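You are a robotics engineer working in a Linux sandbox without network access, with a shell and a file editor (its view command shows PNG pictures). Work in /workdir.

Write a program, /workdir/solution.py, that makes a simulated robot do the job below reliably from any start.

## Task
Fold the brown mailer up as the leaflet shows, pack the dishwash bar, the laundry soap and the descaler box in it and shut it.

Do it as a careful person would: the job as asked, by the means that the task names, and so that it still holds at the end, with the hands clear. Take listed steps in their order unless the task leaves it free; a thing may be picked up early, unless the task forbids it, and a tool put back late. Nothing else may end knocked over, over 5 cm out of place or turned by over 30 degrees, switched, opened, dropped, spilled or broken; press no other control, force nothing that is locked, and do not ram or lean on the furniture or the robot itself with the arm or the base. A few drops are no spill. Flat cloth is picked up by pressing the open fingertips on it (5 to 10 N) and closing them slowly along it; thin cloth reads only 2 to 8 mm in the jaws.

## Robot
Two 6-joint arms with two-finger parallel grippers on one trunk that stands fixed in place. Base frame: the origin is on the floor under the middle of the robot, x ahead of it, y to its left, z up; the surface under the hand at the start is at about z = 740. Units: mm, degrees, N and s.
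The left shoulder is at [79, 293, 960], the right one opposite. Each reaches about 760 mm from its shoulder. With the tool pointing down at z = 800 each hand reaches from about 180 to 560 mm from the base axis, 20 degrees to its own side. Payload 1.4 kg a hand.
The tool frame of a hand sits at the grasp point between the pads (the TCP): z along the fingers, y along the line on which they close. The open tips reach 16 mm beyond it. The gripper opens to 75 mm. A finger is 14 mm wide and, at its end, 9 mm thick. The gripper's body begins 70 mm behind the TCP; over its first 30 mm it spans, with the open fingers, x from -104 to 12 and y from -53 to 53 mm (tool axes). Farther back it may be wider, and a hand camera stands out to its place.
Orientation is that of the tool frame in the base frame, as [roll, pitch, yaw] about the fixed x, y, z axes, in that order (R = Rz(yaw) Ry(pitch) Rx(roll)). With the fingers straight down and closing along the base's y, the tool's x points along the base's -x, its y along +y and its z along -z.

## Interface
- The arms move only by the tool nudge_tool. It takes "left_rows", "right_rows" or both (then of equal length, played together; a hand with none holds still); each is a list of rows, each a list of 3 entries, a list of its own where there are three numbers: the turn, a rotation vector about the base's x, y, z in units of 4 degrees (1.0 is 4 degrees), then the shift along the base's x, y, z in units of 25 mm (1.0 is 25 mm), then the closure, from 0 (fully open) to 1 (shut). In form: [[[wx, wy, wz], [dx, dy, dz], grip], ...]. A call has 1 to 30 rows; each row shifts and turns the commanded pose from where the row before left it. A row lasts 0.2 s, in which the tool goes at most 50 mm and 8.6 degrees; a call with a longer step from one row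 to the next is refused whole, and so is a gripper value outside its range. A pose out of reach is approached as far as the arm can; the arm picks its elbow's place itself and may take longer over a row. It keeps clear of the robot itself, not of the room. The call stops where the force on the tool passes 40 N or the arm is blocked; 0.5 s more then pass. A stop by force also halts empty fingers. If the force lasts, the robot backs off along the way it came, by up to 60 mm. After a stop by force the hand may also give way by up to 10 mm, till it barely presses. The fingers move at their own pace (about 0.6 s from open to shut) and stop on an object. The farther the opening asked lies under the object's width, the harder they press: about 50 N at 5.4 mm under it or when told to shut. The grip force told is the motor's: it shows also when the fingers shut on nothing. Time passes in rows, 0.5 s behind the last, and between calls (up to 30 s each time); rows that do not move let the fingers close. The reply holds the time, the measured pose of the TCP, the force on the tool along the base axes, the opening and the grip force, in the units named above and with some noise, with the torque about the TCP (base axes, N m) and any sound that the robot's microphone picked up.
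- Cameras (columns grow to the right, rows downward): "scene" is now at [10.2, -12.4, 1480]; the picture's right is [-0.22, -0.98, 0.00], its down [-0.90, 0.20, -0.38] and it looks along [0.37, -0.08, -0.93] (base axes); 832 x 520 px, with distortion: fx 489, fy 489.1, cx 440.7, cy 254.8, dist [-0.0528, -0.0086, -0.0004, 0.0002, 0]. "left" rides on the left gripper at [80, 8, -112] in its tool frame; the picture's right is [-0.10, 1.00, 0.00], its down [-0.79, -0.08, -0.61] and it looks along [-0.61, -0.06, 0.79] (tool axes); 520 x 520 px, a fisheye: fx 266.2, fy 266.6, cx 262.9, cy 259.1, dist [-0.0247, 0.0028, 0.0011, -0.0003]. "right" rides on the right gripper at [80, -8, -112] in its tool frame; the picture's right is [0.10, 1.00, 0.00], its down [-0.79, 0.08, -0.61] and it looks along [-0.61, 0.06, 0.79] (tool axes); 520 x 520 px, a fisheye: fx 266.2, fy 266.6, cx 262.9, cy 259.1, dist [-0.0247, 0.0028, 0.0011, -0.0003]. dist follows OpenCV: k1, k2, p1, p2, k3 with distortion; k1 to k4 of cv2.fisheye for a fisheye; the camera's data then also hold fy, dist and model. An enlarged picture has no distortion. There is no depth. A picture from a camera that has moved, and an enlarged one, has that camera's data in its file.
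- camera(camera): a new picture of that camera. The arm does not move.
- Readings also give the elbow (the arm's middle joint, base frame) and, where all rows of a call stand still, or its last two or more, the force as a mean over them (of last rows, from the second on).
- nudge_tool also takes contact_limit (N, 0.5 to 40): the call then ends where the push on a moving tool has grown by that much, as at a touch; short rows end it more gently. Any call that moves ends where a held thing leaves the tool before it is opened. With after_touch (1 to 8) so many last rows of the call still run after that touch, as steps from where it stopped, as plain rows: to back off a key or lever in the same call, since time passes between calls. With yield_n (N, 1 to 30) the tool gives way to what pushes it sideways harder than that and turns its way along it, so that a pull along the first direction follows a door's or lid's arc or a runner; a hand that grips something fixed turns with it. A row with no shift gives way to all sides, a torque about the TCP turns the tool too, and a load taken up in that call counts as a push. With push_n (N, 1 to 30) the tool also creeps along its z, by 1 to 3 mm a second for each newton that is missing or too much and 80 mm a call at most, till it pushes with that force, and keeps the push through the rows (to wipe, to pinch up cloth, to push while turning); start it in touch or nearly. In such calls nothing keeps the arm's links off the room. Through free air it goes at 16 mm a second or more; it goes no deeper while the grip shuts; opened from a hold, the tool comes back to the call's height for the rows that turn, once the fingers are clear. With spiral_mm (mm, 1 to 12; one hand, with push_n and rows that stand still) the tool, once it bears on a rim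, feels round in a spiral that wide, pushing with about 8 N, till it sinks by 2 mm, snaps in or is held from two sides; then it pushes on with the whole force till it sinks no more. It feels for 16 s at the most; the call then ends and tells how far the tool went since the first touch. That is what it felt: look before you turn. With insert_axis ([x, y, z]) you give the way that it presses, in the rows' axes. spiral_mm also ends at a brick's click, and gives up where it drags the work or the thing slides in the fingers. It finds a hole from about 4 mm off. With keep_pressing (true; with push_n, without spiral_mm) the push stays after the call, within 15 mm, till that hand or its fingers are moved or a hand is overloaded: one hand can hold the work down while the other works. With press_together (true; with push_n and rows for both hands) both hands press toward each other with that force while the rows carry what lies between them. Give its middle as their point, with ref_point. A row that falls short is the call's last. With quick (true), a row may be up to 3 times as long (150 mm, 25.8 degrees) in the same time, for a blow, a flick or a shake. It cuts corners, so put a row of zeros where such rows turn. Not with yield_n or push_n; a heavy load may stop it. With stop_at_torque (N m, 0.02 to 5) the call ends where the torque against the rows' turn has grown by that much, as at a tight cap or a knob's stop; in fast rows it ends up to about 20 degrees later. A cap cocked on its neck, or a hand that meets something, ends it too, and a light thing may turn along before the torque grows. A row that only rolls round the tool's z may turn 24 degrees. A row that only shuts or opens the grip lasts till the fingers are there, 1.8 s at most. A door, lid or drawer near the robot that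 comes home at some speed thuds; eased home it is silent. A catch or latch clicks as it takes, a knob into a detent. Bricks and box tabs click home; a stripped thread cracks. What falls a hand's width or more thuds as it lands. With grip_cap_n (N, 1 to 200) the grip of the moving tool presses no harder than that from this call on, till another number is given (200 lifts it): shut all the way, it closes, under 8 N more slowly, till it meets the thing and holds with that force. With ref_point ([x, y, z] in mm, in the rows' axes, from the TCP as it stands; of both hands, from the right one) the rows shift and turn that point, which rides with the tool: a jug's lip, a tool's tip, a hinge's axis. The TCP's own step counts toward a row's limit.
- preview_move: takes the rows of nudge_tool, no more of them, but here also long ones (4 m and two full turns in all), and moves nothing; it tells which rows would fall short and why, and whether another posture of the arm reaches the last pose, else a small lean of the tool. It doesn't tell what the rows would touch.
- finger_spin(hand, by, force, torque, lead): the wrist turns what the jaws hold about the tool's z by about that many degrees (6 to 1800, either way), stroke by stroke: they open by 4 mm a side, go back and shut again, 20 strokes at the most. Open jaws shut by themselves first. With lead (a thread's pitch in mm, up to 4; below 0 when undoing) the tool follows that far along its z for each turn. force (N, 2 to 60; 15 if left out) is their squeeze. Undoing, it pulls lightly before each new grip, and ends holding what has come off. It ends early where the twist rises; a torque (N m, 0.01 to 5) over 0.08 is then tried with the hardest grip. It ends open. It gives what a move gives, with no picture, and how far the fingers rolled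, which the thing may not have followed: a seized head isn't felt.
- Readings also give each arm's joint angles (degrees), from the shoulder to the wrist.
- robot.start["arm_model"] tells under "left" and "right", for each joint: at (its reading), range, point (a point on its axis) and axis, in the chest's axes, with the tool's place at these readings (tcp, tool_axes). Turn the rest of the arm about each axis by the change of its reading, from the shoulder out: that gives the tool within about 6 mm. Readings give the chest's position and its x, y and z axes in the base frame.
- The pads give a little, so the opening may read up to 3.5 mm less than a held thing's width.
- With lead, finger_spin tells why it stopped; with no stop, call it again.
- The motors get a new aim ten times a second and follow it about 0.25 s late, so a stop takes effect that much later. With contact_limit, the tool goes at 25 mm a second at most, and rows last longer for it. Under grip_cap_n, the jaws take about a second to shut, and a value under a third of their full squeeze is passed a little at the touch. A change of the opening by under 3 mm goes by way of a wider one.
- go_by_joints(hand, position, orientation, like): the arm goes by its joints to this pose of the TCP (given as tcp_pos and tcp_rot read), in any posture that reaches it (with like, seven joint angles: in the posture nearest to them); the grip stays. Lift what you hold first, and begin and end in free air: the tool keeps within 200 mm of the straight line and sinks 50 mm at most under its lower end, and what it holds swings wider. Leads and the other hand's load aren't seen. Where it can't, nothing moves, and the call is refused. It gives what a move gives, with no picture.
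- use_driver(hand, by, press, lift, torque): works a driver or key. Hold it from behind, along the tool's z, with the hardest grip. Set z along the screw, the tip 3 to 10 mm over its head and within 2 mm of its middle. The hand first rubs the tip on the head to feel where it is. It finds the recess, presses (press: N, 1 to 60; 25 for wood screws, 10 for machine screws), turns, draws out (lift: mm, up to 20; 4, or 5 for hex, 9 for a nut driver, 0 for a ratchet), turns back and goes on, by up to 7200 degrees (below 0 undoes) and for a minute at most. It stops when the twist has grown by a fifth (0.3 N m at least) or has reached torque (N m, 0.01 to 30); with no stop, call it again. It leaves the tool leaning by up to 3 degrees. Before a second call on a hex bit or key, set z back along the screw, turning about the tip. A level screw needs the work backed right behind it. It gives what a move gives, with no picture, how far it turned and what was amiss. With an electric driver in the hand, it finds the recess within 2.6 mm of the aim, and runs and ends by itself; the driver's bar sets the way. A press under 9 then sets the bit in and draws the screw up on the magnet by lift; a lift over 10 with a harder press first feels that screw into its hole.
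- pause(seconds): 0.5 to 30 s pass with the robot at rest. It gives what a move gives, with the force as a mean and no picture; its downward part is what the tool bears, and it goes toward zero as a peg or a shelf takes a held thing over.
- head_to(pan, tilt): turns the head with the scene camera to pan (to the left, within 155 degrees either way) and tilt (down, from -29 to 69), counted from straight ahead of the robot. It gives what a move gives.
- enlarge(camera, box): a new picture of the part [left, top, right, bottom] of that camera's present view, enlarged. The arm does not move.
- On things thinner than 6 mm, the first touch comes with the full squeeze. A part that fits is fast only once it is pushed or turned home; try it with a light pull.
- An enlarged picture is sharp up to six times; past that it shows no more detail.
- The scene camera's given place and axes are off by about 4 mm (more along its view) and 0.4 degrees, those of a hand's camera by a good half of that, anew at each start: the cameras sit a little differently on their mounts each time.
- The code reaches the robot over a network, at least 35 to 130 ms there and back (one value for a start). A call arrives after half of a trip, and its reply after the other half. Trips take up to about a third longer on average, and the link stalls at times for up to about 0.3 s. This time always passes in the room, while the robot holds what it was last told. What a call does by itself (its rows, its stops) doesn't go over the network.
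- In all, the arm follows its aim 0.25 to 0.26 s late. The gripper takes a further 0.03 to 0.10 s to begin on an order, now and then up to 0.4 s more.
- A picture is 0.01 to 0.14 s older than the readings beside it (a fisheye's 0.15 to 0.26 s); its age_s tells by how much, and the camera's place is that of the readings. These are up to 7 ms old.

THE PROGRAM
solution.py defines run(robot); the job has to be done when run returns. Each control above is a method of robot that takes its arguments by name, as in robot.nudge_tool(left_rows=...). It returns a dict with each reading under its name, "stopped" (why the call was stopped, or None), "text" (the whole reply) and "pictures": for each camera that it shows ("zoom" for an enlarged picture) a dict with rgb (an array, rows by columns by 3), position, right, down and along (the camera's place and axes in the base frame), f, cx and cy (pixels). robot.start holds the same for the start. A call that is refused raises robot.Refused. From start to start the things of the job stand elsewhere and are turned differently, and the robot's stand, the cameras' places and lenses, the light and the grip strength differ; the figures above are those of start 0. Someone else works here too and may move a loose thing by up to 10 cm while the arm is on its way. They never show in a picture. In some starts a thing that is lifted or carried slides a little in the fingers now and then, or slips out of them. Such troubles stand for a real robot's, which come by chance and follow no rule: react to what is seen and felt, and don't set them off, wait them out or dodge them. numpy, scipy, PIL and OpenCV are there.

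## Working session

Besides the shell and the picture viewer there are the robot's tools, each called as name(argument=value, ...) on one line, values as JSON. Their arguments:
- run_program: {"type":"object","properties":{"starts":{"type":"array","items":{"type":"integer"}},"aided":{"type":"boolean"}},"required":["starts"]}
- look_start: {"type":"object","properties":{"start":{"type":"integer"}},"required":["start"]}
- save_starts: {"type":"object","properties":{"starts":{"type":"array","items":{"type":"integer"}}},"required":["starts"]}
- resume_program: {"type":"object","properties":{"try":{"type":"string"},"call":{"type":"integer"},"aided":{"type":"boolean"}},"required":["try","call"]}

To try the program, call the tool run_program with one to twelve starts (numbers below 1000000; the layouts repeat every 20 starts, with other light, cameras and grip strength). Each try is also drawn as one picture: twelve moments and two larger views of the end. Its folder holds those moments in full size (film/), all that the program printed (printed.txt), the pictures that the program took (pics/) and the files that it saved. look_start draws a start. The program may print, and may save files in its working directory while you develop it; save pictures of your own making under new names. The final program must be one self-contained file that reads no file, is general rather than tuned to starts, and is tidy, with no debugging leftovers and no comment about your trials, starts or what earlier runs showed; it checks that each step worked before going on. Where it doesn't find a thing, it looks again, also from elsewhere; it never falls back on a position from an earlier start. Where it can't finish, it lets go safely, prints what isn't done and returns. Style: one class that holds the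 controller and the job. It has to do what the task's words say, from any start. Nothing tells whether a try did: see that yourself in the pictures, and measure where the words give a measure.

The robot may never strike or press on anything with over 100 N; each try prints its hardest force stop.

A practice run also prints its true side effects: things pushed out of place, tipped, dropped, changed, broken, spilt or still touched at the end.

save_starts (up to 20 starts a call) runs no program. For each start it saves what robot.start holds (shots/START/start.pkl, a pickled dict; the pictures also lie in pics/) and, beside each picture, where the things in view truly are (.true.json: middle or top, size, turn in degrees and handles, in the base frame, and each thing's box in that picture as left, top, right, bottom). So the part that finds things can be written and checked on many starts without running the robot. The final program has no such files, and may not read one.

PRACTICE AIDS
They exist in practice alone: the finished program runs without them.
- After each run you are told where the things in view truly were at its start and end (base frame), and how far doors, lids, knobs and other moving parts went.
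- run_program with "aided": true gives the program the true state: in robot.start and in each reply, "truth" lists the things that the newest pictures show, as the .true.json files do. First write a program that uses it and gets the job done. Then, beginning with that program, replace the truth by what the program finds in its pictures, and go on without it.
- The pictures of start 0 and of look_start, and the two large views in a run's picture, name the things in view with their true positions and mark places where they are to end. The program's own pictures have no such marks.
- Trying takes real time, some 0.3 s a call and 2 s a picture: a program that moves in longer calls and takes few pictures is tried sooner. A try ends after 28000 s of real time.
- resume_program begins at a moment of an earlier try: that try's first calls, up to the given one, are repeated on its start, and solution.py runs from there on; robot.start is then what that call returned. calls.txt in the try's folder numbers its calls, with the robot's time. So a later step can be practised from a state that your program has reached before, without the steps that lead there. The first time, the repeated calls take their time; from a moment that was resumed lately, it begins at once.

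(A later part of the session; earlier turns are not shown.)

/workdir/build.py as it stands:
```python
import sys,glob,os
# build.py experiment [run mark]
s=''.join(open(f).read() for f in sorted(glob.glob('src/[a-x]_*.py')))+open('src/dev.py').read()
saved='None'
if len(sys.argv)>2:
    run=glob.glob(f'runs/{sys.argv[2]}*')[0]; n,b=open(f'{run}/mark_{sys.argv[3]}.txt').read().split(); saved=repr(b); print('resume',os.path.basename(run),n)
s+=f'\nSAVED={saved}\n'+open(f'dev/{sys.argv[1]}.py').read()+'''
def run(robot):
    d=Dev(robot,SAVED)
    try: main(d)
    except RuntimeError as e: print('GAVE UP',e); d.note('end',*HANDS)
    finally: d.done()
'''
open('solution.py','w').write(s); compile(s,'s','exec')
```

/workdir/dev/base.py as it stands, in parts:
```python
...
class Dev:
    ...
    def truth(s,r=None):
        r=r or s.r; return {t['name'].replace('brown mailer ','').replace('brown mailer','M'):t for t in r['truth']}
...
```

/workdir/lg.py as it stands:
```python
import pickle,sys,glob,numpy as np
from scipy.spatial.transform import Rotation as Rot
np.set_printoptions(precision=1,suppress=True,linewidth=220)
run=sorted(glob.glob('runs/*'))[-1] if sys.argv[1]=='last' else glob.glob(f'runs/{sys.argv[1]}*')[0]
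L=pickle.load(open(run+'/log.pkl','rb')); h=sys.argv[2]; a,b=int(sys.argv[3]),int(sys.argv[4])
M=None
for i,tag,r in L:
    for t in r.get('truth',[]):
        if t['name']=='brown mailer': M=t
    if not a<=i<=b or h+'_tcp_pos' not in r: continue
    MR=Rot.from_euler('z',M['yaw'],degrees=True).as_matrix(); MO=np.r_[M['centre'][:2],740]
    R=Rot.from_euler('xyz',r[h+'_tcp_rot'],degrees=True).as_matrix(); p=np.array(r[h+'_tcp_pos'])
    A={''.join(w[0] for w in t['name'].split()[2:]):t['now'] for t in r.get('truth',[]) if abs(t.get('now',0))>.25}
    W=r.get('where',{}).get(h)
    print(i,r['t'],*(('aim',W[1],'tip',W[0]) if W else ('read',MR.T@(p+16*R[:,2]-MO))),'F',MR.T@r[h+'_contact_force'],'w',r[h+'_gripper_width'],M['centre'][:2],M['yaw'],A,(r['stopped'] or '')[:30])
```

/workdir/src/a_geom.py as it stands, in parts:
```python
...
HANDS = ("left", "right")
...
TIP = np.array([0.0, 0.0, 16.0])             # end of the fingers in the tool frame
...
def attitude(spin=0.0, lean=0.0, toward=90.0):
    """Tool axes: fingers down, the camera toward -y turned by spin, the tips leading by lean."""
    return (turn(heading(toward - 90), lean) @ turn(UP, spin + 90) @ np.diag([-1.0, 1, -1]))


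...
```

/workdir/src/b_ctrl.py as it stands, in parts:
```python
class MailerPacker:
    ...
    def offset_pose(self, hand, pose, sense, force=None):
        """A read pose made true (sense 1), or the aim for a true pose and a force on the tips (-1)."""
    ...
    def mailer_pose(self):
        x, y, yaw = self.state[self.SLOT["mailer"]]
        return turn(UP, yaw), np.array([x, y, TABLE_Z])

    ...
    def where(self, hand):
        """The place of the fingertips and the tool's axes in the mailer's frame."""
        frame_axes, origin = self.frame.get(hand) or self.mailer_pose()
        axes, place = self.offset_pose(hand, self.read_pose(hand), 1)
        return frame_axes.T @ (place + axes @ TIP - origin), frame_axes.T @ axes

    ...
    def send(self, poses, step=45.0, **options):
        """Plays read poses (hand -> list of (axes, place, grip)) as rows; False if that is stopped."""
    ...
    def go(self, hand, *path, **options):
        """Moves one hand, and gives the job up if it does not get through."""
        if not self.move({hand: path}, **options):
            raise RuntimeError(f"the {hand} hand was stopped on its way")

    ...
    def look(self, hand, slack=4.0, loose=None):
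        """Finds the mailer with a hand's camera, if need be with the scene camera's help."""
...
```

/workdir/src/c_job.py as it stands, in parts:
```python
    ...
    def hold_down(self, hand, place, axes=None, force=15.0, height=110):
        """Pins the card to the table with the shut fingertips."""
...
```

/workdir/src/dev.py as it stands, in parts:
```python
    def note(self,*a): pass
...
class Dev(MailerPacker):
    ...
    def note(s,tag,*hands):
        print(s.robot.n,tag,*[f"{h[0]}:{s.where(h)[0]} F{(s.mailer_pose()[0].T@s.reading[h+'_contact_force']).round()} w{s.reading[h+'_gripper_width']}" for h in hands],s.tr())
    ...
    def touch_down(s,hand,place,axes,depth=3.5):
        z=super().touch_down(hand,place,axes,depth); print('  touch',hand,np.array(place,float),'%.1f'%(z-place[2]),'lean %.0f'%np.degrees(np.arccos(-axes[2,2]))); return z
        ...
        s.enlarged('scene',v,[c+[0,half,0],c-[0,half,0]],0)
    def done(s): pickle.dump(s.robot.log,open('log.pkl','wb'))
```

```bash
cd /workdir && python3 - <<'E'
s=open('src/dev.py').read()
s=s.replace("    def done(s):","""    def send(s,poses,step=45.,**o):
        r=super().send(poses,step,**o); W={}
        for h in HANDS:
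            R,t=s.frame.get(h) or s.mailer_pose(); a,p=s.offset_pose(h,s.aim[h],1); W[h]=(s.where(h)[0],R.T@(p+a@TIP-t))
        s.robot.log[-1][2]['where']=W; return r
    def a(s,n): return s.robot.truth.get('brown mailer '+n,{}).get('now')
    def done(s):""")
open('src/dev.py','w').write(s)
s=open('lg.py').read()
s=s.replace("glob.glob(f'runs/{sys.argv[1]}*')[0]","sorted(glob.glob(f'runs/{sys.argv[1]}*'))[0]"); open('lg.py','w').write(s)
s=open('build.py').read()
s=s.replace("glob.glob(f'runs/{sys.argv[2]}*')[0]","sorted(glob.glob(f'runs/{sys.argv[2]}*'))[0]"); open('build.py','w').write(s)
E
cat > dev/x2.py <<'E'
def main(d):
    d.hold_down("left", (-72, 160))
    h='right'; R=attitude(); E=150; y=205
    d.go(h,((E+8,y,80),R,1),((E+8,y,60),R)); d.look(h)
    for gap,dz,push in ((8,-.5,8),(8,-2,8),(8,-2,14),(6,-3.5,14),(5,-3.5,8),(8,-1,20)):
        d.go(h,((E+gap,y,10),R)); z=d.touch_down(h,np.array([E+gap,y,0.]),R)
        out=[]
        for q in (dz,0,1.5,3,6):
            d.go(h,((E+2-push,y,z+q),R),step=5); w=d.where(h)[0]; out.append('%.1f,%.1f:%s'%(w[0]-E,w[2]-z,d.a('right lid wing')))
        print(gap,dz,push,out)
        d.go(h,((E+12,y,10),R))
    d.look(h); d.note('e')
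E
python3 build.py x2 017_start14 slid
```

```text
resume 017_start14 30
```

resume_program(try="017_start14", call=30, aided=true)

```text
start 14: the program ran to its end; ended at 99 s after 55 calls; force stops 0; side effects: parcel lid is still touched; picture: runs/018_start14/film.png
truly, at the start (base frame, mm): brown mailer middle [324.0, -141.0, 741.0], turned -85.0 degrees; dishwash bar middle [511.0, 231.0, 752.0], turned 101.0 degrees; brown mailer inside top [328.0, -141.0, 743.0], turned -85.0 degrees; laundry soap middle [428.0, 210.0, 752.0], turned 104.0 degrees; descaler box middle [346.0, 190.0, 752.0], turned 107.0 degrees; brown mailer left outer wall middle [312.0, -2.0, 741.0], turned to 0.0 degrees (shut 90.0, open 0.0); brown mailer back wall middle [422.0, -132.0, 741.0], turned to -0.0 degrees (shut 90.0, open 0.0); brown mailer front wall middle [227.0, -150.0, 741.0], turned to 0.0 degrees (shut 90.0, open 0.0); brown mailer left wall top middle [309.0, 33.0, 741.0], turned to 0.0 degrees (shut 90.0, open 0.0); brown mailer left back ear middle [409.0, 2.0, 741.0], turned to 0.0 degrees (shut 90.0, open 0.0); brown mailer left front ear middle [216.0, -15.0, 741.0], turned to -0.0 degrees (shut 90.0, open 0.0); bath cleaner card middle [246.0, 574.0, 778.0], turned -90.0 degrees; shelf divider middle [310.0, 397.0, 775.0], turned 0.0 degrees; brown mailer left inner wall middle [306.0, 67.0, 741.0], turned to 0.0 degrees (shut 90.0, open 0.0); shelf divider middle [360.0, 397.0, 775.0], turned 0.0 degrees; brown mailer right outer wall middle [336.0, -280.0, 741.0], turned to 0.0 degrees (shut 90.0, open 0.0)
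truly, at the end (base frame, mm): brown mailer middle [275.0, -180.0, 742.0], turned -88.0 degrees; dishwash bar middle [511.0, 231.0, 752.0], turned 101.0 degrees; brown mailer inside top [279.0, -179.0, 743.0], turned -88.0 degrees; laundry soap middle [428.0, 210.0, 752.0], turned 104.0 degrees; descaler box middle [346.0, 190.0, 752.0], turned 107.0 degrees; brown mailer right lid wing middle [476.0, -292.0, 742.0], turned to 0.5 degrees (shut 90.0, open 0.0); brown mailer left lid wing middle [466.0, -51.0, 742.0], turned to 0.2 degrees (shut 90.0, open 0.0); brown mailer left back ear middle [366.0, -41.0, 742.0], turned to 0.1 degrees (shut 90.0, open 0.0); brown mailer lid middle [469.0, -171.0, 741.0], turned to 0.1 degrees (shut 90.0, open 0.0); brown mailer back wall middle [373.0, -175.0, 741.0], turned to -0.0 degrees (shut 90.0, open 0.0); brown mailer right back ear middle [377.0, -310.0, 742.0], turned to 0.0 degrees (shut 90.0, open 0.0); brown mailer tuck flap middle [562.0, -167.0, 742.0], turned to 0.0 degrees (shut 90.0, open 0.0); brown mailer left outer wall middle [269.0, -40.0, 742.0], turned to 0.0 degrees (shut 90.0, open 0.0); brown mailer left wall top middle [268.0, -5.0, 742.0], turned to -0.0 degrees (shut 90.0, open 0.0); brown mailer right wall top middle [282.0, -354.0, 742.0], turned to -0.0 degrees (shut 90.0, open 0.0); brown mailer right outer wall middle [281.0, -319.0, 742.0], turned to -0.0 degrees (shut 90.0, open 0.0)
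truly, parts that move: brown mailer left outer wall turns from 90 (shut) to 0 (open) degrees: 0 at the start, 0 to 0 on the way, 0 at the end; brown mailer back wall turns from 90 (shut) to 0 (open) degrees: -0 at the start, -0 to -0 on the way, -0 at the end; brown mailer front wall turns from 90 (shut) to 0 (open) degrees: 0 at the start, 0 to 0 on the way, 0 at the end; brown mailer left wall top turns from 90 (shut) to 0 (open) degrees: 0 at the start, 0 to 0 on the way, -0 at the end; brown mailer left back ear turns from 90 (shut) to 0 (open) degrees: 0 at the start, 0 to 0.1 on the way, 0.1 at the end; brown mailer left front ear turns from 90 (shut) to 0 (open) degrees: -0 at the start, -0 to -0 on the way, -0 at the end; brown mailer left inner wall turns from 90 (shut) to 0 (open) degrees: 0 at the start, 0 to 0 on the way, -0 at the end; brown mailer right outer wall turns from 90 (shut) to 0 (open) degrees: 0 at the start, 0 to 0 on the way, -0 at the end
  touch left [-72. 160.   3.] 1.6 lean 20
  look 36 right 134 0.99 chg [-1.8 -4.2 -2.1 -0.1  0.2  0.5] M [ 267.8 -186.5  -88. ] 
  touch right [158. 205.   0.] 1.7 lean 0
8 -0.5 8 ['3.9,1.9:-0.1', '3.9,1.8:-0.1', '4.2,2.4:-0.0', '-3.6,2.5:-0.0', '-4.0,4.3:-0.0']
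  touch right [158. 205.   0.] 0.2 lean 0
8 -2 8 ['4.6,0.7:-0.0', '4.6,0.9:-0.0', '4.7,1.7:-0.0', '4.1,2.4:1.1', '4.4,4.9:3.5']
  touch right [158. 205.   0.] 0.2 lean 0
8 -2 14 ['5.0,0.4:0.9', '3.8,1.5:0.9', '3.8,1.6:0.9', '3.3,1.9:1.1', '3.5,4.6:3.7']
  touch right [156. 205.   0.] 0.5 lean 0
6 -3.5 14 ['3.3,0.2:0.0', '3.8,1.1:0.0', '3.5,1.4:0.1', '3.6,1.6:0.4', '3.3,5.2:3.7']
  touch right [155. 205.   0.] 0.2 lean 0
5 -3.5 8 ['3.9,0.4:0.0', '3.9,1.2:0.3', '4.2,1.6:0.3', '3.9,2.1:0.7', '4.1,4.6:3.0']
  touch right [158. 205.   0.] 0.0 lean 0
8 -1 20 ['1.3,1.7:0.8', '1.2,1.9:0.8', '1.1,2.3:1.0', '1.2,3.0:1.7', '1.1,5.5:4.2']
  look 85 right 112 0.92 chg [2.6 2.6 0.6 0.2 0.  1. ] M [ 268.1 -187.   -87.1] 
85 e [[275.0, -180.0, 742.0] -88.0  ]
```

```bash
cd /workdir && ls && wc -l src/*.py dev/*.py && cat src/a_geom.py
```

```text
build.py
cal.py
cal2.py
dev
kin.py
lg.py
mont.py
pics
runs
shots
show.sh
solution.py
src
start0
t_find.py
tipcal.py
tmp
tools.py
vis.py
  311 src/a_geom.py
  260 src/b_ctrl.py
  110 src/c_job.py
   60 src/dev.py
  161 dev/base.py
   25 dev/e1.py
   29 dev/e2.py
   24 dev/e3.py
   18 dev/e4.py
   22 dev/e5.py
   11 dev/e6.py
   19 dev/e7.py
    7 dev/x1.py
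   12 dev/x2.py
 1069 total
"""Folds a roll-end mailer, packs three products in it and shuts it.

Lengths are in mm and angles in degrees. The mailer's frame has its origin on the table under
the middle of the floor panel, x to the right, y toward the lid and z up.
"""
import cv2
import numpy as np
from scipy.ndimage import map_coordinates
from scipy.spatial.transform import Rotation

HANDS = ("left", "right")
SIDE = {"left": -1, "right": 1}
OTHER = {"left": "right", "right": "left"}
TABLE_Z = 740.0
TIP = np.array([0.0, 0.0, 16.0])             # end of the fingers in the tool frame
TIP_CORNER = np.array([6.5, 0.0, 14.0])      # the corner of it that the hand's camera sees
JOINTS = [0, 1, 3, 4, 5, 6]                  # the entries of a joint reading that move
STIFFNESS = np.array([340, 400, 400, 14, 14, 13.0])   # of the joints, N m / rad
UP = np.array([0.0, 0.0, 1.0])


def turn(axis, degrees):
    """Rotation matrix about an axis."""
    x, y, z = np.asarray(axis, float) / np.linalg.norm(axis)
    k = np.array([[0, -z, y], [z, 0, -x], [-y, x, 0]])
    a = np.radians(degrees)
    return np.eye(3) + np.sin(a) * k + (1 - np.cos(a)) * k @ k


def turn_vector(matrix):
    """Rotation vector of a matrix, in degrees."""
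    return Rotation.from_matrix(matrix).as_rotvec(degrees=True)


def turn_by(vector):
    return Rotation.from_rotvec(vector, degrees=True).as_matrix()


def heading(degrees):
    a = np.radians(degrees)
    return np.array([np.cos(a), np.sin(a), 0.0])


def attitude(spin=0.0, lean=0.0, toward=90.0):
    """Tool axes: fingers down, the camera toward -y turned by spin, the tips leading by lean."""
    return (turn(heading(toward - 90), lean) @ turn(UP, spin + 90) @ np.diag([-1.0, 1, -1]))


def blank_panels():
    """The die cut: name -> (parent, point on the crease, outward direction, outline)."""
    corner = [(70 + 22 * np.cos(a), 292.5 + 22 * np.sin(a)) for a in np.linspace(0, np.pi / 2, 5)]
    panels = {
        "floor": (None, None, None, [(-108.2, -66.5), (108.2, -66.5), (108.2, 66.5), (-108.2, 66.5)]),
        "front": ("floor", (0, -66.5), (0, -1),
                  [(-105, -66.5), (-105, -128.8), (-11, -128.8), (-7.8, -121), (0, -117.8),
                   (7.8, -121), (11, -128.8), (105, -128.8), (105, -66.5)]),
        "back": ("floor", (0, 66.5), (0, 1), [(-105, 66.5), (105, 66.5), (105, 129.5), (-105, 129.5)]),
        "lid": ("back", (0, 129.5), (0, 1), [(-97, 129.5), (97, 129.5), (97, 258.5), (-97, 258.5)]),
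        "tuck": ("lid", (0, 258.5), (0, 1),
                 [(92, 258.5)] + corner + [(-x, y) for x, y in corner[::-1]] + [(-92, 258.5)]),
    }
    ear = [(105, 69.5), (163, 69.5), (167, 73), (167, 110.5), (142, 123.5), (105, 127)]
    wing = [(97, 250), (150, 232), (150, 185), (141, 169), (132, 156), (123, 145), (115, 138),
            (107, 133.5), (97, 131)]
    inner = [(177.8, 63.5), (238.5, 60.5), (238.5, 48), (241.5, 47), (241.5, 22), (238.5, 21)]
    for hand, s in SIDE.items():
        for name, parent, crease, outline in (
                ("back ear", "back", 105, ear),
                ("front ear", "front", 105, [(x, -y) for x, y in ear]),
                ("wing", "lid", 97, wing),
                ("outer", "floor", 108.2, [(108.2, -67.5), (171.3, -67.5), (171.3, 67.5), (108.2, 67.5)]),
                ("top", f"{hand} outer", 171.3, [(171.3, -63.5), (177.8, -63.5), (177.8, 63.5), (171.3, 63.5)]),
                ("inner", f"{hand} top", 177.8, inner + [(x, -y) for x, y in inner[::-1]])):
            panels[f"{hand} {name}"] = (parent, (s * crease, 0), (s, 0), [(s * x, y) for x, y in outline])
    return panels


def rim_of(outline, step=5.0):
    """An outline as a fine polygon, with sample points on it and their anticlockwise tangents."""
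    a = np.c_[np.array(outline, float), np.zeros(len(outline))]
    b = np.roll(a, -1, 0)
    sense = np.sign(np.cross(a, b)[:, 2].sum())
    polygon, points, tangents = [], [], []
    for p, q in zip(a, b):
        length = np.linalg.norm(q - p)
        n = max(1, round(length / step))
        polygon += [p + (q - p) * k / n for k in range(n)]
        if length > 7:
            points += [p + (q - p) * (k + 0.5) / n for k in range(n)]
            tangents += [sense * (q - p) / length] * n
    return np.array(polygon), np.array(points).reshape(-1, 3), np.array(tangents).reshape(-1, 3)


PANELS = blank_panels()
RIMS = {name: rim_of(panel[3]) for name, panel in PANELS.items()}


def panel_frames(angles):
    """For each panel, the turn and shift from the flat die cut into the mailer's frame."""
    frames = {"floor": (np.eye(3), 1.5 * UP)}
    for name, (parent, crease, out, _) in list(PANELS.items())[1:]:
        fold = turn([out[1], -out[0], 0], angles.get(name, 0.0))
        crease = np.array([*crease, 0.0])
        axes, origin = frames[parent]
        frames[name] = (axes @ fold, origin + axes @ (crease - fold @ crease))
    return frames


def hangs_on(name, ancestor):
    return name is not None and (name == ancestor or hangs_on(PANELS[name][0], ancestor))


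def project(view, points):
    """Pixels of points that are given in the base frame."""
    x, y, z = np.moveaxis((np.asarray(points) - view["position"]) @ view["axes"], -1, 0)
    k = view.get("dist")
    if view.get("model") == "fisheye":
        r = np.hypot(x, y) + 1e-9
        a = np.arctan2(r, z)
        scale = a * (1 + k[0] * a**2 + k[1] * a**4 + k[2] * a**6 + k[3] * a**8) / r
        x, y = x * scale, y * scale
    else:
        x, y = x / z, y / z
        if k is not None:
            r2 = np.minimum(x * x + y * y, 2.0)
            scale = 1 + k[0] * r2 + k[1] * r2**2 + k[4] * r2**3
            x, y = (x * scale + 2 * k[2] * x * y + k[3] * (r2 + 2 * x * x),
                    y * scale + k[2] * (r2 + 2 * y * y) + 2 * k[3] * x * y)
    return np.stack([view["cx"] + view["f"] * x, view["cy"] + view.get("fy", view["f"]) * y], -1)


def rays(view, pixels):
    """Unit directions in the base frame through these pixels."""
    pixels = np.asarray(pixels, float).reshape(-1, 1, 2)
    matrix = np.array([[view["f"], 0, view["cx"]], [0, view.get("fy", view["f"]), view["cy"]], [0, 0, 1]])
    undistort = cv2.fisheye.undistortPoints if view.get("model") == "fisheye" else cv2.undistortPoints
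    xy = undistort(pixels, matrix, np.array(view.get("dist", np.zeros(5)), float))[:, 0]
    d = np.c_[xy, np.ones(len(xy))] @ view["axes"].T
    return d / np.linalg.norm(d, axis=1)[:, None]


def sample(image, pixels):
    return map_coordinates(image, [pixels[..., 1], pixels[..., 0]], order=1, mode="nearest")


def as_view(picture):
    """A picture with its camera's axes as a matrix, its brightness and its brownness."""
    view = {k: v for k, v in picture.items() if v is not None}
    view["position"] = np.array(picture["position"], float)
    view["axes"] = Rotation.from_matrix(
        np.array([picture["right"], picture["down"], picture["along"]], float).T).as_matrix()
    smooth = cv2.GaussianBlur(np.asarray(picture["rgb"], np.float32), (0, 0), 0.7) + 4
    view["light"] = smooth.mean(2)
    view["brown"] = np.log(smooth[..., 0] / smooth[..., 2])
    view["red"] = np.log(smooth[..., 0] / smooth[..., 1])
    return view


def silhouette(view, pose, angles):
    """Points on the mailer's outline as this view would show it.

    Gives their places in the base frame, their outward normals in the picture and their panels.
    """
    mask = np.zeros(view["light"].shape, np.uint8)
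    points, tangents, normals, names = [], [], [], []
    for name, (axes, origin) in panel_frames(angles).items():
        axes, origin = pose[0] @ axes, pose[0] @ origin + pose[1]
        polygon, rim, along = RIMS[name]
        pixels = np.clip(project(view, polygon @ axes.T + origin), -3000, 3000)
        cv2.fillPoly(mask, [np.round(pixels * 8).astype(np.int32)], 1, shift=3)
        points.append(rim @ axes.T + origin)
        tangents.append(along @ axes.T)
        normals.append(np.tile(axes[:, 2], (len(rim), 1)))
        names += [name] * len(rim)
    points, tangents, normals = map(np.vstack, (points, tangents, normals))
    pixels = project(view, points)
    along = project(view, points + tangents) - pixels
    out = np.c_[along[:, 1], -along[:, 0]] / (np.linalg.norm(along, axis=1)[:, None] + 1e-9)

    def sense(direction):
        return np.sign(((project(view, points + direction) - pixels) * out).sum(1))[:, None]

    out = out * sense(np.cross(tangents, normals))
    points = points + 1.5 * normals * sense(normals)
    pixels = project(view, points)
    size = np.array(mask.shape[::-1])
    free = ((pixels > 8) & (pixels < size - 9)).all(1) & (np.linalg.norm(along, axis=1) > 0.2)
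    for distance in (3, 6):
        u, v = np.clip(np.round(pixels + out * distance).astype(int), 0, size - 1).T
        free &= mask[v, u] == 0
    return points[free], out[free], np.array(names)[free]


def card_edges(view, pixels, normals, reach):
    """How far along each normal the card ends, and whether it does so within reach."""
    steps = np.arange(-reach - 4, reach + 4.1, 0.5)
    line = pixels[:, None] + normals[:, None] * steps[None, :, None]
    brown, light = sample(view["brown"], line), sample(view["light"], line)
    total = np.c_[np.zeros(len(line)), np.cumsum(brown, 1)]
    at = np.arange(8, len(steps) - 8)
    drop = (total[:, at] - total[:, at - 6] - total[:, at + 7] + total[:, at + 1]) / 6
    dim = np.minimum(light[:, at - 6], light[:, at + 6])
    bright = np.maximum(light[:, at - 6], light[:, at + 6])
    drop = np.where((dim > 0.4 * bright) & (dim > 28) & (drop < 0.8), drop, 0)
    best = (np.minimum(drop, 0.5) * (1 - 0.3 * np.abs(steps[at]) / reach)).argmax(1)
    row, column = np.arange(len(line))[:, None], at[best][:, None]
    inside = brown[row, column - np.arange(5, 8)].mean(1, keepdims=True)
    outside = brown[row, column + np.arange(5, 8)].mean(1, keepdims=True)
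    share = np.clip((brown[row, column + np.arange(-4, 5)] - outside) / np.maximum(inside - outside, 0.05), 0, 1)
    return steps[at[best]] + (share.sum(1) - 4.5) / 2, drop[row[:, 0], best] > 0.13


def fit_outline(view, pose, angles, pivot, spread, loose, reaches):
    """Fits the mailer's outline to a view.

    The unknowns are a shift and a turn about the pivot, with the prior covariance spread, and
    the creases in loose (name -> standard deviation).
    """
    prior = np.diag(np.r_[np.zeros(6), [1 / s**2 for s in loose.values()]])
    prior[:6, :6] = np.linalg.inv(spread)
    x = np.zeros(len(prior))
    fit = {"found": 0, "share": 0.0}
    for reach in reaches:
        rotation = turn_by(x[3:6])
        now = (rotation @ pose[0], rotation @ (pose[1] - pivot) + pivot + x[:3])
        bent = {**angles, **{name: angles.get(name, 0) + a for name, a in zip(loose, x[6:])}}
        points, normals, names = silhouette(view, now, bent)
        pixels = project(view, points)
        lit = np.minimum(sample(view["light"], pixels + 3 * normals), sample(view["light"], pixels - 3 * normals))
        lit = lit > 0.45 * np.percentile(view["light"], 80)
        if lit.sum() < 12:
            return {"found": 0, "share": 0.0}
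        offset, seen = card_edges(view, pixels, normals, reach)
        slope = np.stack([((project(view, points + 0.1 * e) - pixels) * normals).sum(1) * 10 for e in np.eye(3)], 1)
        columns = [slope, np.radians(np.cross(points - pivot - x[:3], slope))]
        frames = panel_frames(bent)
        for name in loose:
            _, crease, out, _ = PANELS[name]
            axes, origin = now[0] @ frames[name][0], now[0] @ frames[name][1] + now[1]
            swing = np.cross(axes @ [out[1], -out[0], 0], points - origin - axes @ [*crease, 0])
            moved = np.isin(names, [n for n in PANELS if hangs_on(n, name)])
            columns.append(np.radians((swing * slope).sum(1) * moved)[:, None])
        jacobian, step = np.hstack(columns), np.zeros(len(x))
        for k in range(1, 7):
            miss = jacobian @ step - offset
            weight = 0.25 * seen / (1 + (miss / max(0.8, reach * 0.62**k))**2)**2
            information = jacobian.T @ (jacobian * weight[:, None]) + prior
            step -= np.linalg.solve(information, jacobian.T @ (weight * miss) + prior @ (x + step))
        x += step
        good = seen & (np.abs(jacobian @ step - offset) < 1.5)
        fit = {"pose": now, "angles": bent, "change": x[:6], "spread": np.linalg.inv(information)[:6, :6],
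               "found": int(good.sum()), "share": (good & lit).sum() / lit.sum(),
               "names": names, "good": good, "lit": lit, "pixels": pixels + normals * offset[:, None]}
    return fit


def search_outline(view, pose, angles, span, swing):
    """The place on the table, within span and swing of a pose, that suits a view best."""
    frames = panel_frames(angles)
    points, normals, _ = silhouette(view, pose, angles)
    rim = (points - pose[1]) @ pose[0]
    ahead = rays(view, project(view, points) + 8 * normals) - rays(view, project(view, points))
    ahead = ahead / np.linalg.norm(ahead, axis=1)[:, None] @ pose[0]
    keep = slice(None, None, max(1, len(rim) // 120))
    rim, ahead = rim[keep], ahead[keep]
    usable = (view["light"] > 0.3 * np.percentile(view["light"], 80)) & (view["brown"] > 0) & (view["red"] < 0.6)
    brown = cv2.GaussianBlur(np.clip(view["brown"], 0, 1.2), (0, 0), 1.5)
    size = np.array(brown.shape[::-1])

    def at(image, places):
        u, v = np.moveaxis(np.clip(np.round(project(view, places)).astype(int), 0, size - 1), -1, 0)
        return image[v, u]

    best = pose
    for step, margin in ((16, 14), (5, 6)):
        grid = np.arange(-span, span + 1, step)
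        shifts = np.array([(x, y, 0) for x in grid for y in grid])[:, None] + best[1]
        trials = []
        for angle in np.arange(-swing, swing + 0.1, step / 4):
            axes = turn(UP, angle) @ best[0]
            inside, outside = (shifts + (rim + s * margin * ahead) @ axes.T for s in (-1, 1))
            drop = np.clip(at(brown, inside) - at(brown, outside), -0.25, 0.25)
            score = (drop * (at(usable, inside) & at(usable, outside))).mean(1)
            trials.append((score.max(), axes, shifts[score.argmax(), 0]))
        best = max(trials, key=lambda trial: trial[0])[1:]
        span, swing = 15, 5
    return best


def fingertip_pixel(view, place, direction):
    """The pixel of the dark fingertip that is expected at a place, or None."""
    centre = project(view, place)
    along = project(view, place + direction) - centre
    along /= np.linalg.norm(along)
    across = np.array([-along[1], along[0]])
    scale = view["f"] / np.linalg.norm(place - view["position"])
    steps = np.arange(-10, 10, 0.1) * scale
    patch = sample(np.asarray(view["rgb"], np.float32).max(2),
                   centre + steps[:, None, None] * along + steps[None, :, None] * across)
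    dark, bright = np.percentile(patch[:15], 8), np.median(patch[-40:])
    count, labels = cv2.connectedComponents((patch < (dark + bright) / 2).astype(np.uint8))
    if count < 2 or bright < 1.8 * dark or not labels[0].any():
        return None
    finger = labels == np.bincount(labels[0][labels[0] > 0]).argmax()
    end = np.flatnonzero(finger.sum(1) >= 6).max()
    columns = np.nonzero(finger[max(end - 10, 0):end + 1])[1]
    if end > len(steps) - 10 or np.ptp(columns) > 45:
        return None
    return centre + steps[end] * along + steps[columns].mean() * across
```

```bash
cd /workdir && cat src/b_ctrl.py
```

```text
class MailerPacker:
    """Controller and job.

    One Kalman filter holds the joint offsets of both arms, the scene camera's error and the
    mailer's place. Each hand works in the mailer's frame as its own camera saw that last.
    """

    SLOT = {"left": slice(0, 6), "right": slice(6, 12), "scene": slice(12, 18), "mailer": slice(18, 21)}

    def __init__(self, robot):
        self.robot = robot
        self.reading = robot.start
        self.chest = np.array(robot.start["chest position"], float)
        self.state = np.zeros(21)
        self.covariance = np.diag(np.array([2.0] * 12 + [4, 4, 6, 0.4, 0.4, 0.4] + [50, 50, 20])**2)
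        self.angles = {}
        self.aim = {hand: self.read_pose(hand) for hand in HANDS}
        self.grip = {hand: 0.0 for hand in HANDS}
        self.frame, self.mount = {}, {}
        self.tip_shift = {hand: np.zeros(3) for hand in HANDS}
        for hand in HANDS:
            view, (axes, place) = as_view(robot.start["pictures"][hand]), self.aim[hand]
            self.mount[hand] = (axes.T @ view["axes"], axes.T @ (view["position"] - place))

    # Kinematics. A pose is (axes, place); "read" poses are the motors', the others are true.

    def read_pose(self, hand):
        return (Rotation.from_euler("xyz", self.reading[f"{hand}_tcp_rot"], degrees=True).as_matrix(),
                np.array(self.reading[f"{hand}_tcp_pos"], float))

    def forward(self, hand, joints):
        """The tool's pose at these joint angles, and the Jacobian of its tips (per degree)."""
        model = self.robot.start["arm_model"][hand]
        axes, shift, points, directions = np.eye(3), self.chest, [], []
        for index, angle in zip(JOINTS, joints):
            point, axis = np.array(model["point"][index]), model["axis"][index]
            points.append(axes @ point + shift)
            directions.append(axes @ axis)
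            rotation = turn(axis, angle - model["at"][index])
            axes, shift = axes @ rotation, shift + axes @ (point - rotation @ point)
        pose = (axes @ np.array(model["tool_axes"]).T, axes @ model["tcp"] + shift)
        lever = pose[1] + pose[0] @ TIP - np.array(points)
        return pose, np.vstack([np.radians(np.cross(directions, lever)).T, np.array(directions).T])

    def inverse(self, hand, pose, margin=0.0):
        """Joint angles for a pose, kept that far inside their ranges, and how far they miss it."""
        low, high = np.array(self.robot.start["arm_model"][hand]["range"], float)[JOINTS].T
        joints = np.array(self.reading[f"{hand}_joint angles"], float)[JOINTS]
        weight = np.array([1, 1, 1, 3.5, 3.5, 3.5])
        for _ in range(40):
            (axes, place), jacobian = self.forward(hand, joints)
            miss = weight * np.r_[pose[1] + pose[0] @ TIP - place - axes @ TIP, turn_vector(pose[0] @ axes.T)]
            if np.linalg.norm(miss) < 0.03:
                break
            jacobian = jacobian * weight[:, None]
            step = np.linalg.solve(jacobian.T @ jacobian + 0.01 * np.eye(6), jacobian.T @ miss)
            joints = np.clip(joints + step * min(1, 20 / np.abs(step).max()), low + margin, high - margin)
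        return joints, np.linalg.norm(miss)

    def offset_pose(self, hand, pose, sense, force=None):
        """A read pose made true (sense 1), or the aim for a true pose and a force on the tips (-1)."""
        joints, _ = self.inverse(hand, pose)
        (axes, place), jacobian = self.forward(hand, joints)
        joints = joints + sense * self.state[self.SLOT[hand]]
        if force is not None:
            joints += np.degrees(np.degrees(jacobian[:3].T @ force) / 1000 / STIFFNESS)
        (new_axes, new_place), _ = self.forward(hand, joints)
        return Rotation.from_matrix(new_axes @ axes.T @ pose[0]).as_matrix(), pose[1] + new_place - place

    def mailer_pose(self):
        x, y, yaw = self.state[self.SLOT["mailer"]]
        return turn(UP, yaw), np.array([x, y, TABLE_Z])

    def to_base(self, hand, tips, axes):
        """The tool's pose in the base frame for its tips' place and axes in the mailer's frame."""
        frame_axes, origin = self.frame.get(hand) or self.mailer_pose()
        return frame_axes @ axes, frame_axes @ (np.asarray(tips, float) - axes @ TIP) + origin

    def where(self, hand):
        """The place of the fingertips and the tool's axes in the mailer's frame."""
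        frame_axes, origin = self.frame.get(hand) or self.mailer_pose()
        axes, place = self.offset_pose(hand, self.read_pose(hand), 1)
        return frame_axes.T @ (place + axes @ TIP - origin), frame_axes.T @ axes

    def reaches(self, hand, tips, axes):
        joints, miss = self.inverse(hand, self.to_base(hand, tips, axes), margin=6)
        return miss < 0.5 and joints[2] > 32

    def leaning(self, hand, places, axes):
        """These axes, leant away from the shoulder as little as it takes to reach all the places."""
        frame_axes, origin = self.frame.get(hand) or self.mailer_pose()
        shoulder = frame_axes.T @ (self.robot.start["arm_model"][hand]["point"][0] + self.chest - origin)
        outward = np.mean(places, 0) - shoulder
        for lean in range(0, 55, 5):
            leant = turn(np.cross(outward, UP), lean) @ axes
            if all(self.reaches(hand, place, leant) for place in places):
                return leant
        raise RuntimeError(f"the {hand} hand does not reach its work")

    # Motion

    def send(self, poses, step=45.0, **options):
        """Plays read poses (hand -> list of (axes, place, grip)) as rows; False if that is stopped."""
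        rows = {hand: [] for hand in poses}
        for stage in zip(*poses.values()):
            legs = {}
            for hand, (axes, place, grip) in zip(poses, stage):
                legs[hand] = (turn_vector(axes @ self.aim[hand][0].T), place - self.aim[hand][1], self.grip[hand], grip)
                self.aim[hand], self.grip[hand] = (axes, place), grip
            n = max(max(np.linalg.norm(w) / min(8.0, step / 3), np.linalg.norm(d) / step) for w, d, _, _ in legs.values())
            n = max(1, int(np.ceil(n)))
            for hand, (w, d, old, new) in legs.items():
                rows[hand] += [[(w / 4 / n).tolist(), (d / 25 / n).tolist(), float(old + (new - old) * (k + 1) / n)]
                               for k in range(n)]
        count = len(next(iter(rows.values())))
        for first in range(0, count, 30):
            self.reading = self.robot.nudge_tool(
                **{f"{hand}_rows": rows[hand][first:first + 30] for hand in rows}, **options)
            if self.reading["stopped"]:
                self.aim = {hand: self.read_pose(hand) for hand in HANDS}
                return False
            short = [hand for hand in rows if f"{hand} hand out of reach" in self.reading["text"]]
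            if short:
                self.aim.update({hand: self.read_pose(hand) for hand in short})
                return False
        return True

    def move(self, paths, step=45.0, force=None, **options):
        """Moves hands together along paths of (tips, axes, grip) in the mailer's frame.

        Without a grip, the fingers keep theirs. A force is what the tips are to exert.
        """
        poses = {}
        for hand, path in paths.items():
            poses[hand], grip = [], self.grip[hand]
            push = None if force is None else self.mailer_pose()[0] @ force
            for tips, axes, *rest in path:
                grip = rest[0] if rest else grip
                poses[hand].append((*self.offset_pose(hand, self.to_base(hand, tips, axes), -1, push), grip))
        return self.send(poses, step, **options)

    def go(self, hand, *path, **options):
        """Moves one hand, and gives the job up if it does not get through."""
        if not self.move({hand: path}, **options):
            raise RuntimeError(f"the {hand} hand was stopped on its way")

    def touch_down(self, hand, place, axes, depth=3.5):
        """Lowers the tips onto the surface expected at a place; gives the height at which they rest."""
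        for extra in (0, 3, 6):
            self.go(hand, (np.asarray(place) - (depth + extra) * UP, axes), step=12)
            height = self.where(hand)[0][2]
            if height > place[2] - depth - extra + 1.8:
                return height
        return place[2]

    def rise(self, hand, height):
        tips, axes = self.where(hand)
        if tips[2] < height:
            self.go(hand, ([*tips[:2], height], axes))

    # Sight

    def view_of(self, camera, picture=None):
        """A picture with its camera's true pose, a pivot, and how the filter's state moves it."""
        view = as_view(picture or self.robot.camera(camera=camera)["pictures"][camera])
        if camera == "scene":
            error = self.state[self.SLOT["scene"]]
            view["position"] = view["position"] + error[:3]
            view["axes"] = turn_by(error[3:]) @ view["axes"]
            view["pivot"], view["jacobian"] = view["position"], np.eye(6)
            return view
        mount_axes, mount_place = self.mount[camera]
        axes = view["axes"] @ mount_axes.T
        view["read"] = (axes, view["position"] - axes @ mount_place)
        axes, place = self.offset_pose(camera, view["read"], 1)
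        view["tool"] = (axes, place)
        view["axes"], view["position"] = axes @ mount_axes, place + axes @ (mount_place - self.tip_shift[camera])
        view["pivot"] = place + axes @ TIP
        view["jacobian"] = self.forward(camera, self.inverse(camera, view["read"])[0])[1]
        return view

    def enlarged(self, camera, view, points, border):
        """An enlarged view that takes in these points of the base frame."""
        pixels = project(view, points)
        size = np.array(view["light"].shape[::-1])
        middle = (pixels.min(0) + pixels.max(0)) / 2
        half = size * min(0.5, ((np.ptp(pixels, axis=0) / 2 + border) / size).max())
        middle = np.clip(middle, half, size - half)
        box = [int(v) for v in (*(middle - half), *(middle + half))]
        return self.robot.enlarge(camera=camera, box=box)["pictures"]["zoom"]

    def absorb(self, camera, view, slack, loose=None):
        """Fits the mailer to a view and updates the filter. Slack is how far it may have slid."""
        pose = self.mailer_pose()
        covariance = self.covariance.copy()
        covariance[self.SLOT["mailer"], self.SLOT["mailer"]] += np.diag([slack, slack, slack / 3])**2
        effect = np.zeros((6, 21))
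        effect[:, self.SLOT[camera]] = -view["jacobian"]
        effect[:, self.SLOT["mailer"]] = np.array(
            [[1, 0, 0, 0, 0, 0], [0, 1, 0, 0, 0, 0], [*np.radians(np.cross(UP, view["pivot"] - pose[1])), *UP]]).T
        own = [0.3] * 3 + [0.05] * 3 if camera == "scene" else [1.8] * 3 + [0.35] * 3
        spread = effect @ covariance @ effect.T + np.diag(own)**2
        loose = {**{name: 5.0 for name, angle in self.angles.items() if angle}, **(loose or {})}
        best = {"found": 0, "share": 0.0}
        for reaches in ((12, 8, 5, 3, 3, 3), (36, 26, 18, 12, 8, 5, 3, 3)):
            fit = fit_outline(view, pose, self.angles, view["pivot"], spread, loose, reaches)
            best = max(best, fit, key=lambda f: f["found"])
            if best["share"] > 0.85:
                break
        if best["found"] < 35 or best["share"] < 0.55:
            return None
        gain = covariance @ effect.T @ np.linalg.inv(spread)
        self.state = self.state + gain @ best["change"]
        self.covariance = covariance + gain @ (best["spread"] - spread) @ gain.T
        self.angles = best["angles"]
        self.frame = {}
        if camera != "scene":
            axes, place = self.offset_pose(camera, view["read"], 1)
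            rotation = axes @ view["tool"][0].T
            self.frame[camera] = (rotation @ best["pose"][0], rotation @ (best["pose"][1] - view["tool"][1]) + place)
        return best

    def survey(self, span=130, swing=40):
        """Searches the scene camera's picture for the mailer."""
        view = self.view_of("scene")
        axes, origin = search_outline(view, self.mailer_pose(), self.angles, span, swing)
        before = self.state.copy()
        self.state[self.SLOT["mailer"]] = [*origin[:2], np.degrees(np.arctan2(axes[1, 0], axes[0, 0]))]
        fit = self.absorb("scene", view, 15)
        if fit is None:
            self.state = before
        return view if fit else None

    def look(self, hand, slack=4.0, loose=None):
        """Finds the mailer with a hand's camera, if need be with the scene camera's help."""
        fit = self.absorb(hand, self.view_of(hand), slack, loose)
        if fit is None:
            self.survey()
            fit = self.absorb(hand, self.view_of(hand), 10, loose)
        if fit is None:
            raise RuntimeError("the mailer is not seen as it should be")
        return fit

    def find_fingertips(self, hand, view):
        """Measures where the open fingertips are in the hand's camera; False if they don't show."""
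        axes, place = view["tool"]
        corners = [place + axes @ (TIP_CORNER + [0, y, 0]) for y in (-38, 38)]
        close = as_view(self.enlarged(hand, view, corners, 26))
        axes, place = view["read"]
        pixels = [fingertip_pixel(close, place + axes @ (TIP_CORNER + [0, y, 0]), axes[:, 2]) for y in (-38, 38)]
        if any(pixel is None for pixel in pixels):
            return False
        a, b = rays(close, pixels) @ axes
        middle = (a + b) / np.linalg.norm(a + b)
        shift = self.mount[hand][1] + middle * 38 / np.tan(np.arccos(a @ b) / 2) - TIP_CORNER
        if np.linalg.norm(shift) > 12:
            return False
        self.tip_shift[hand] = shift
        return True
```

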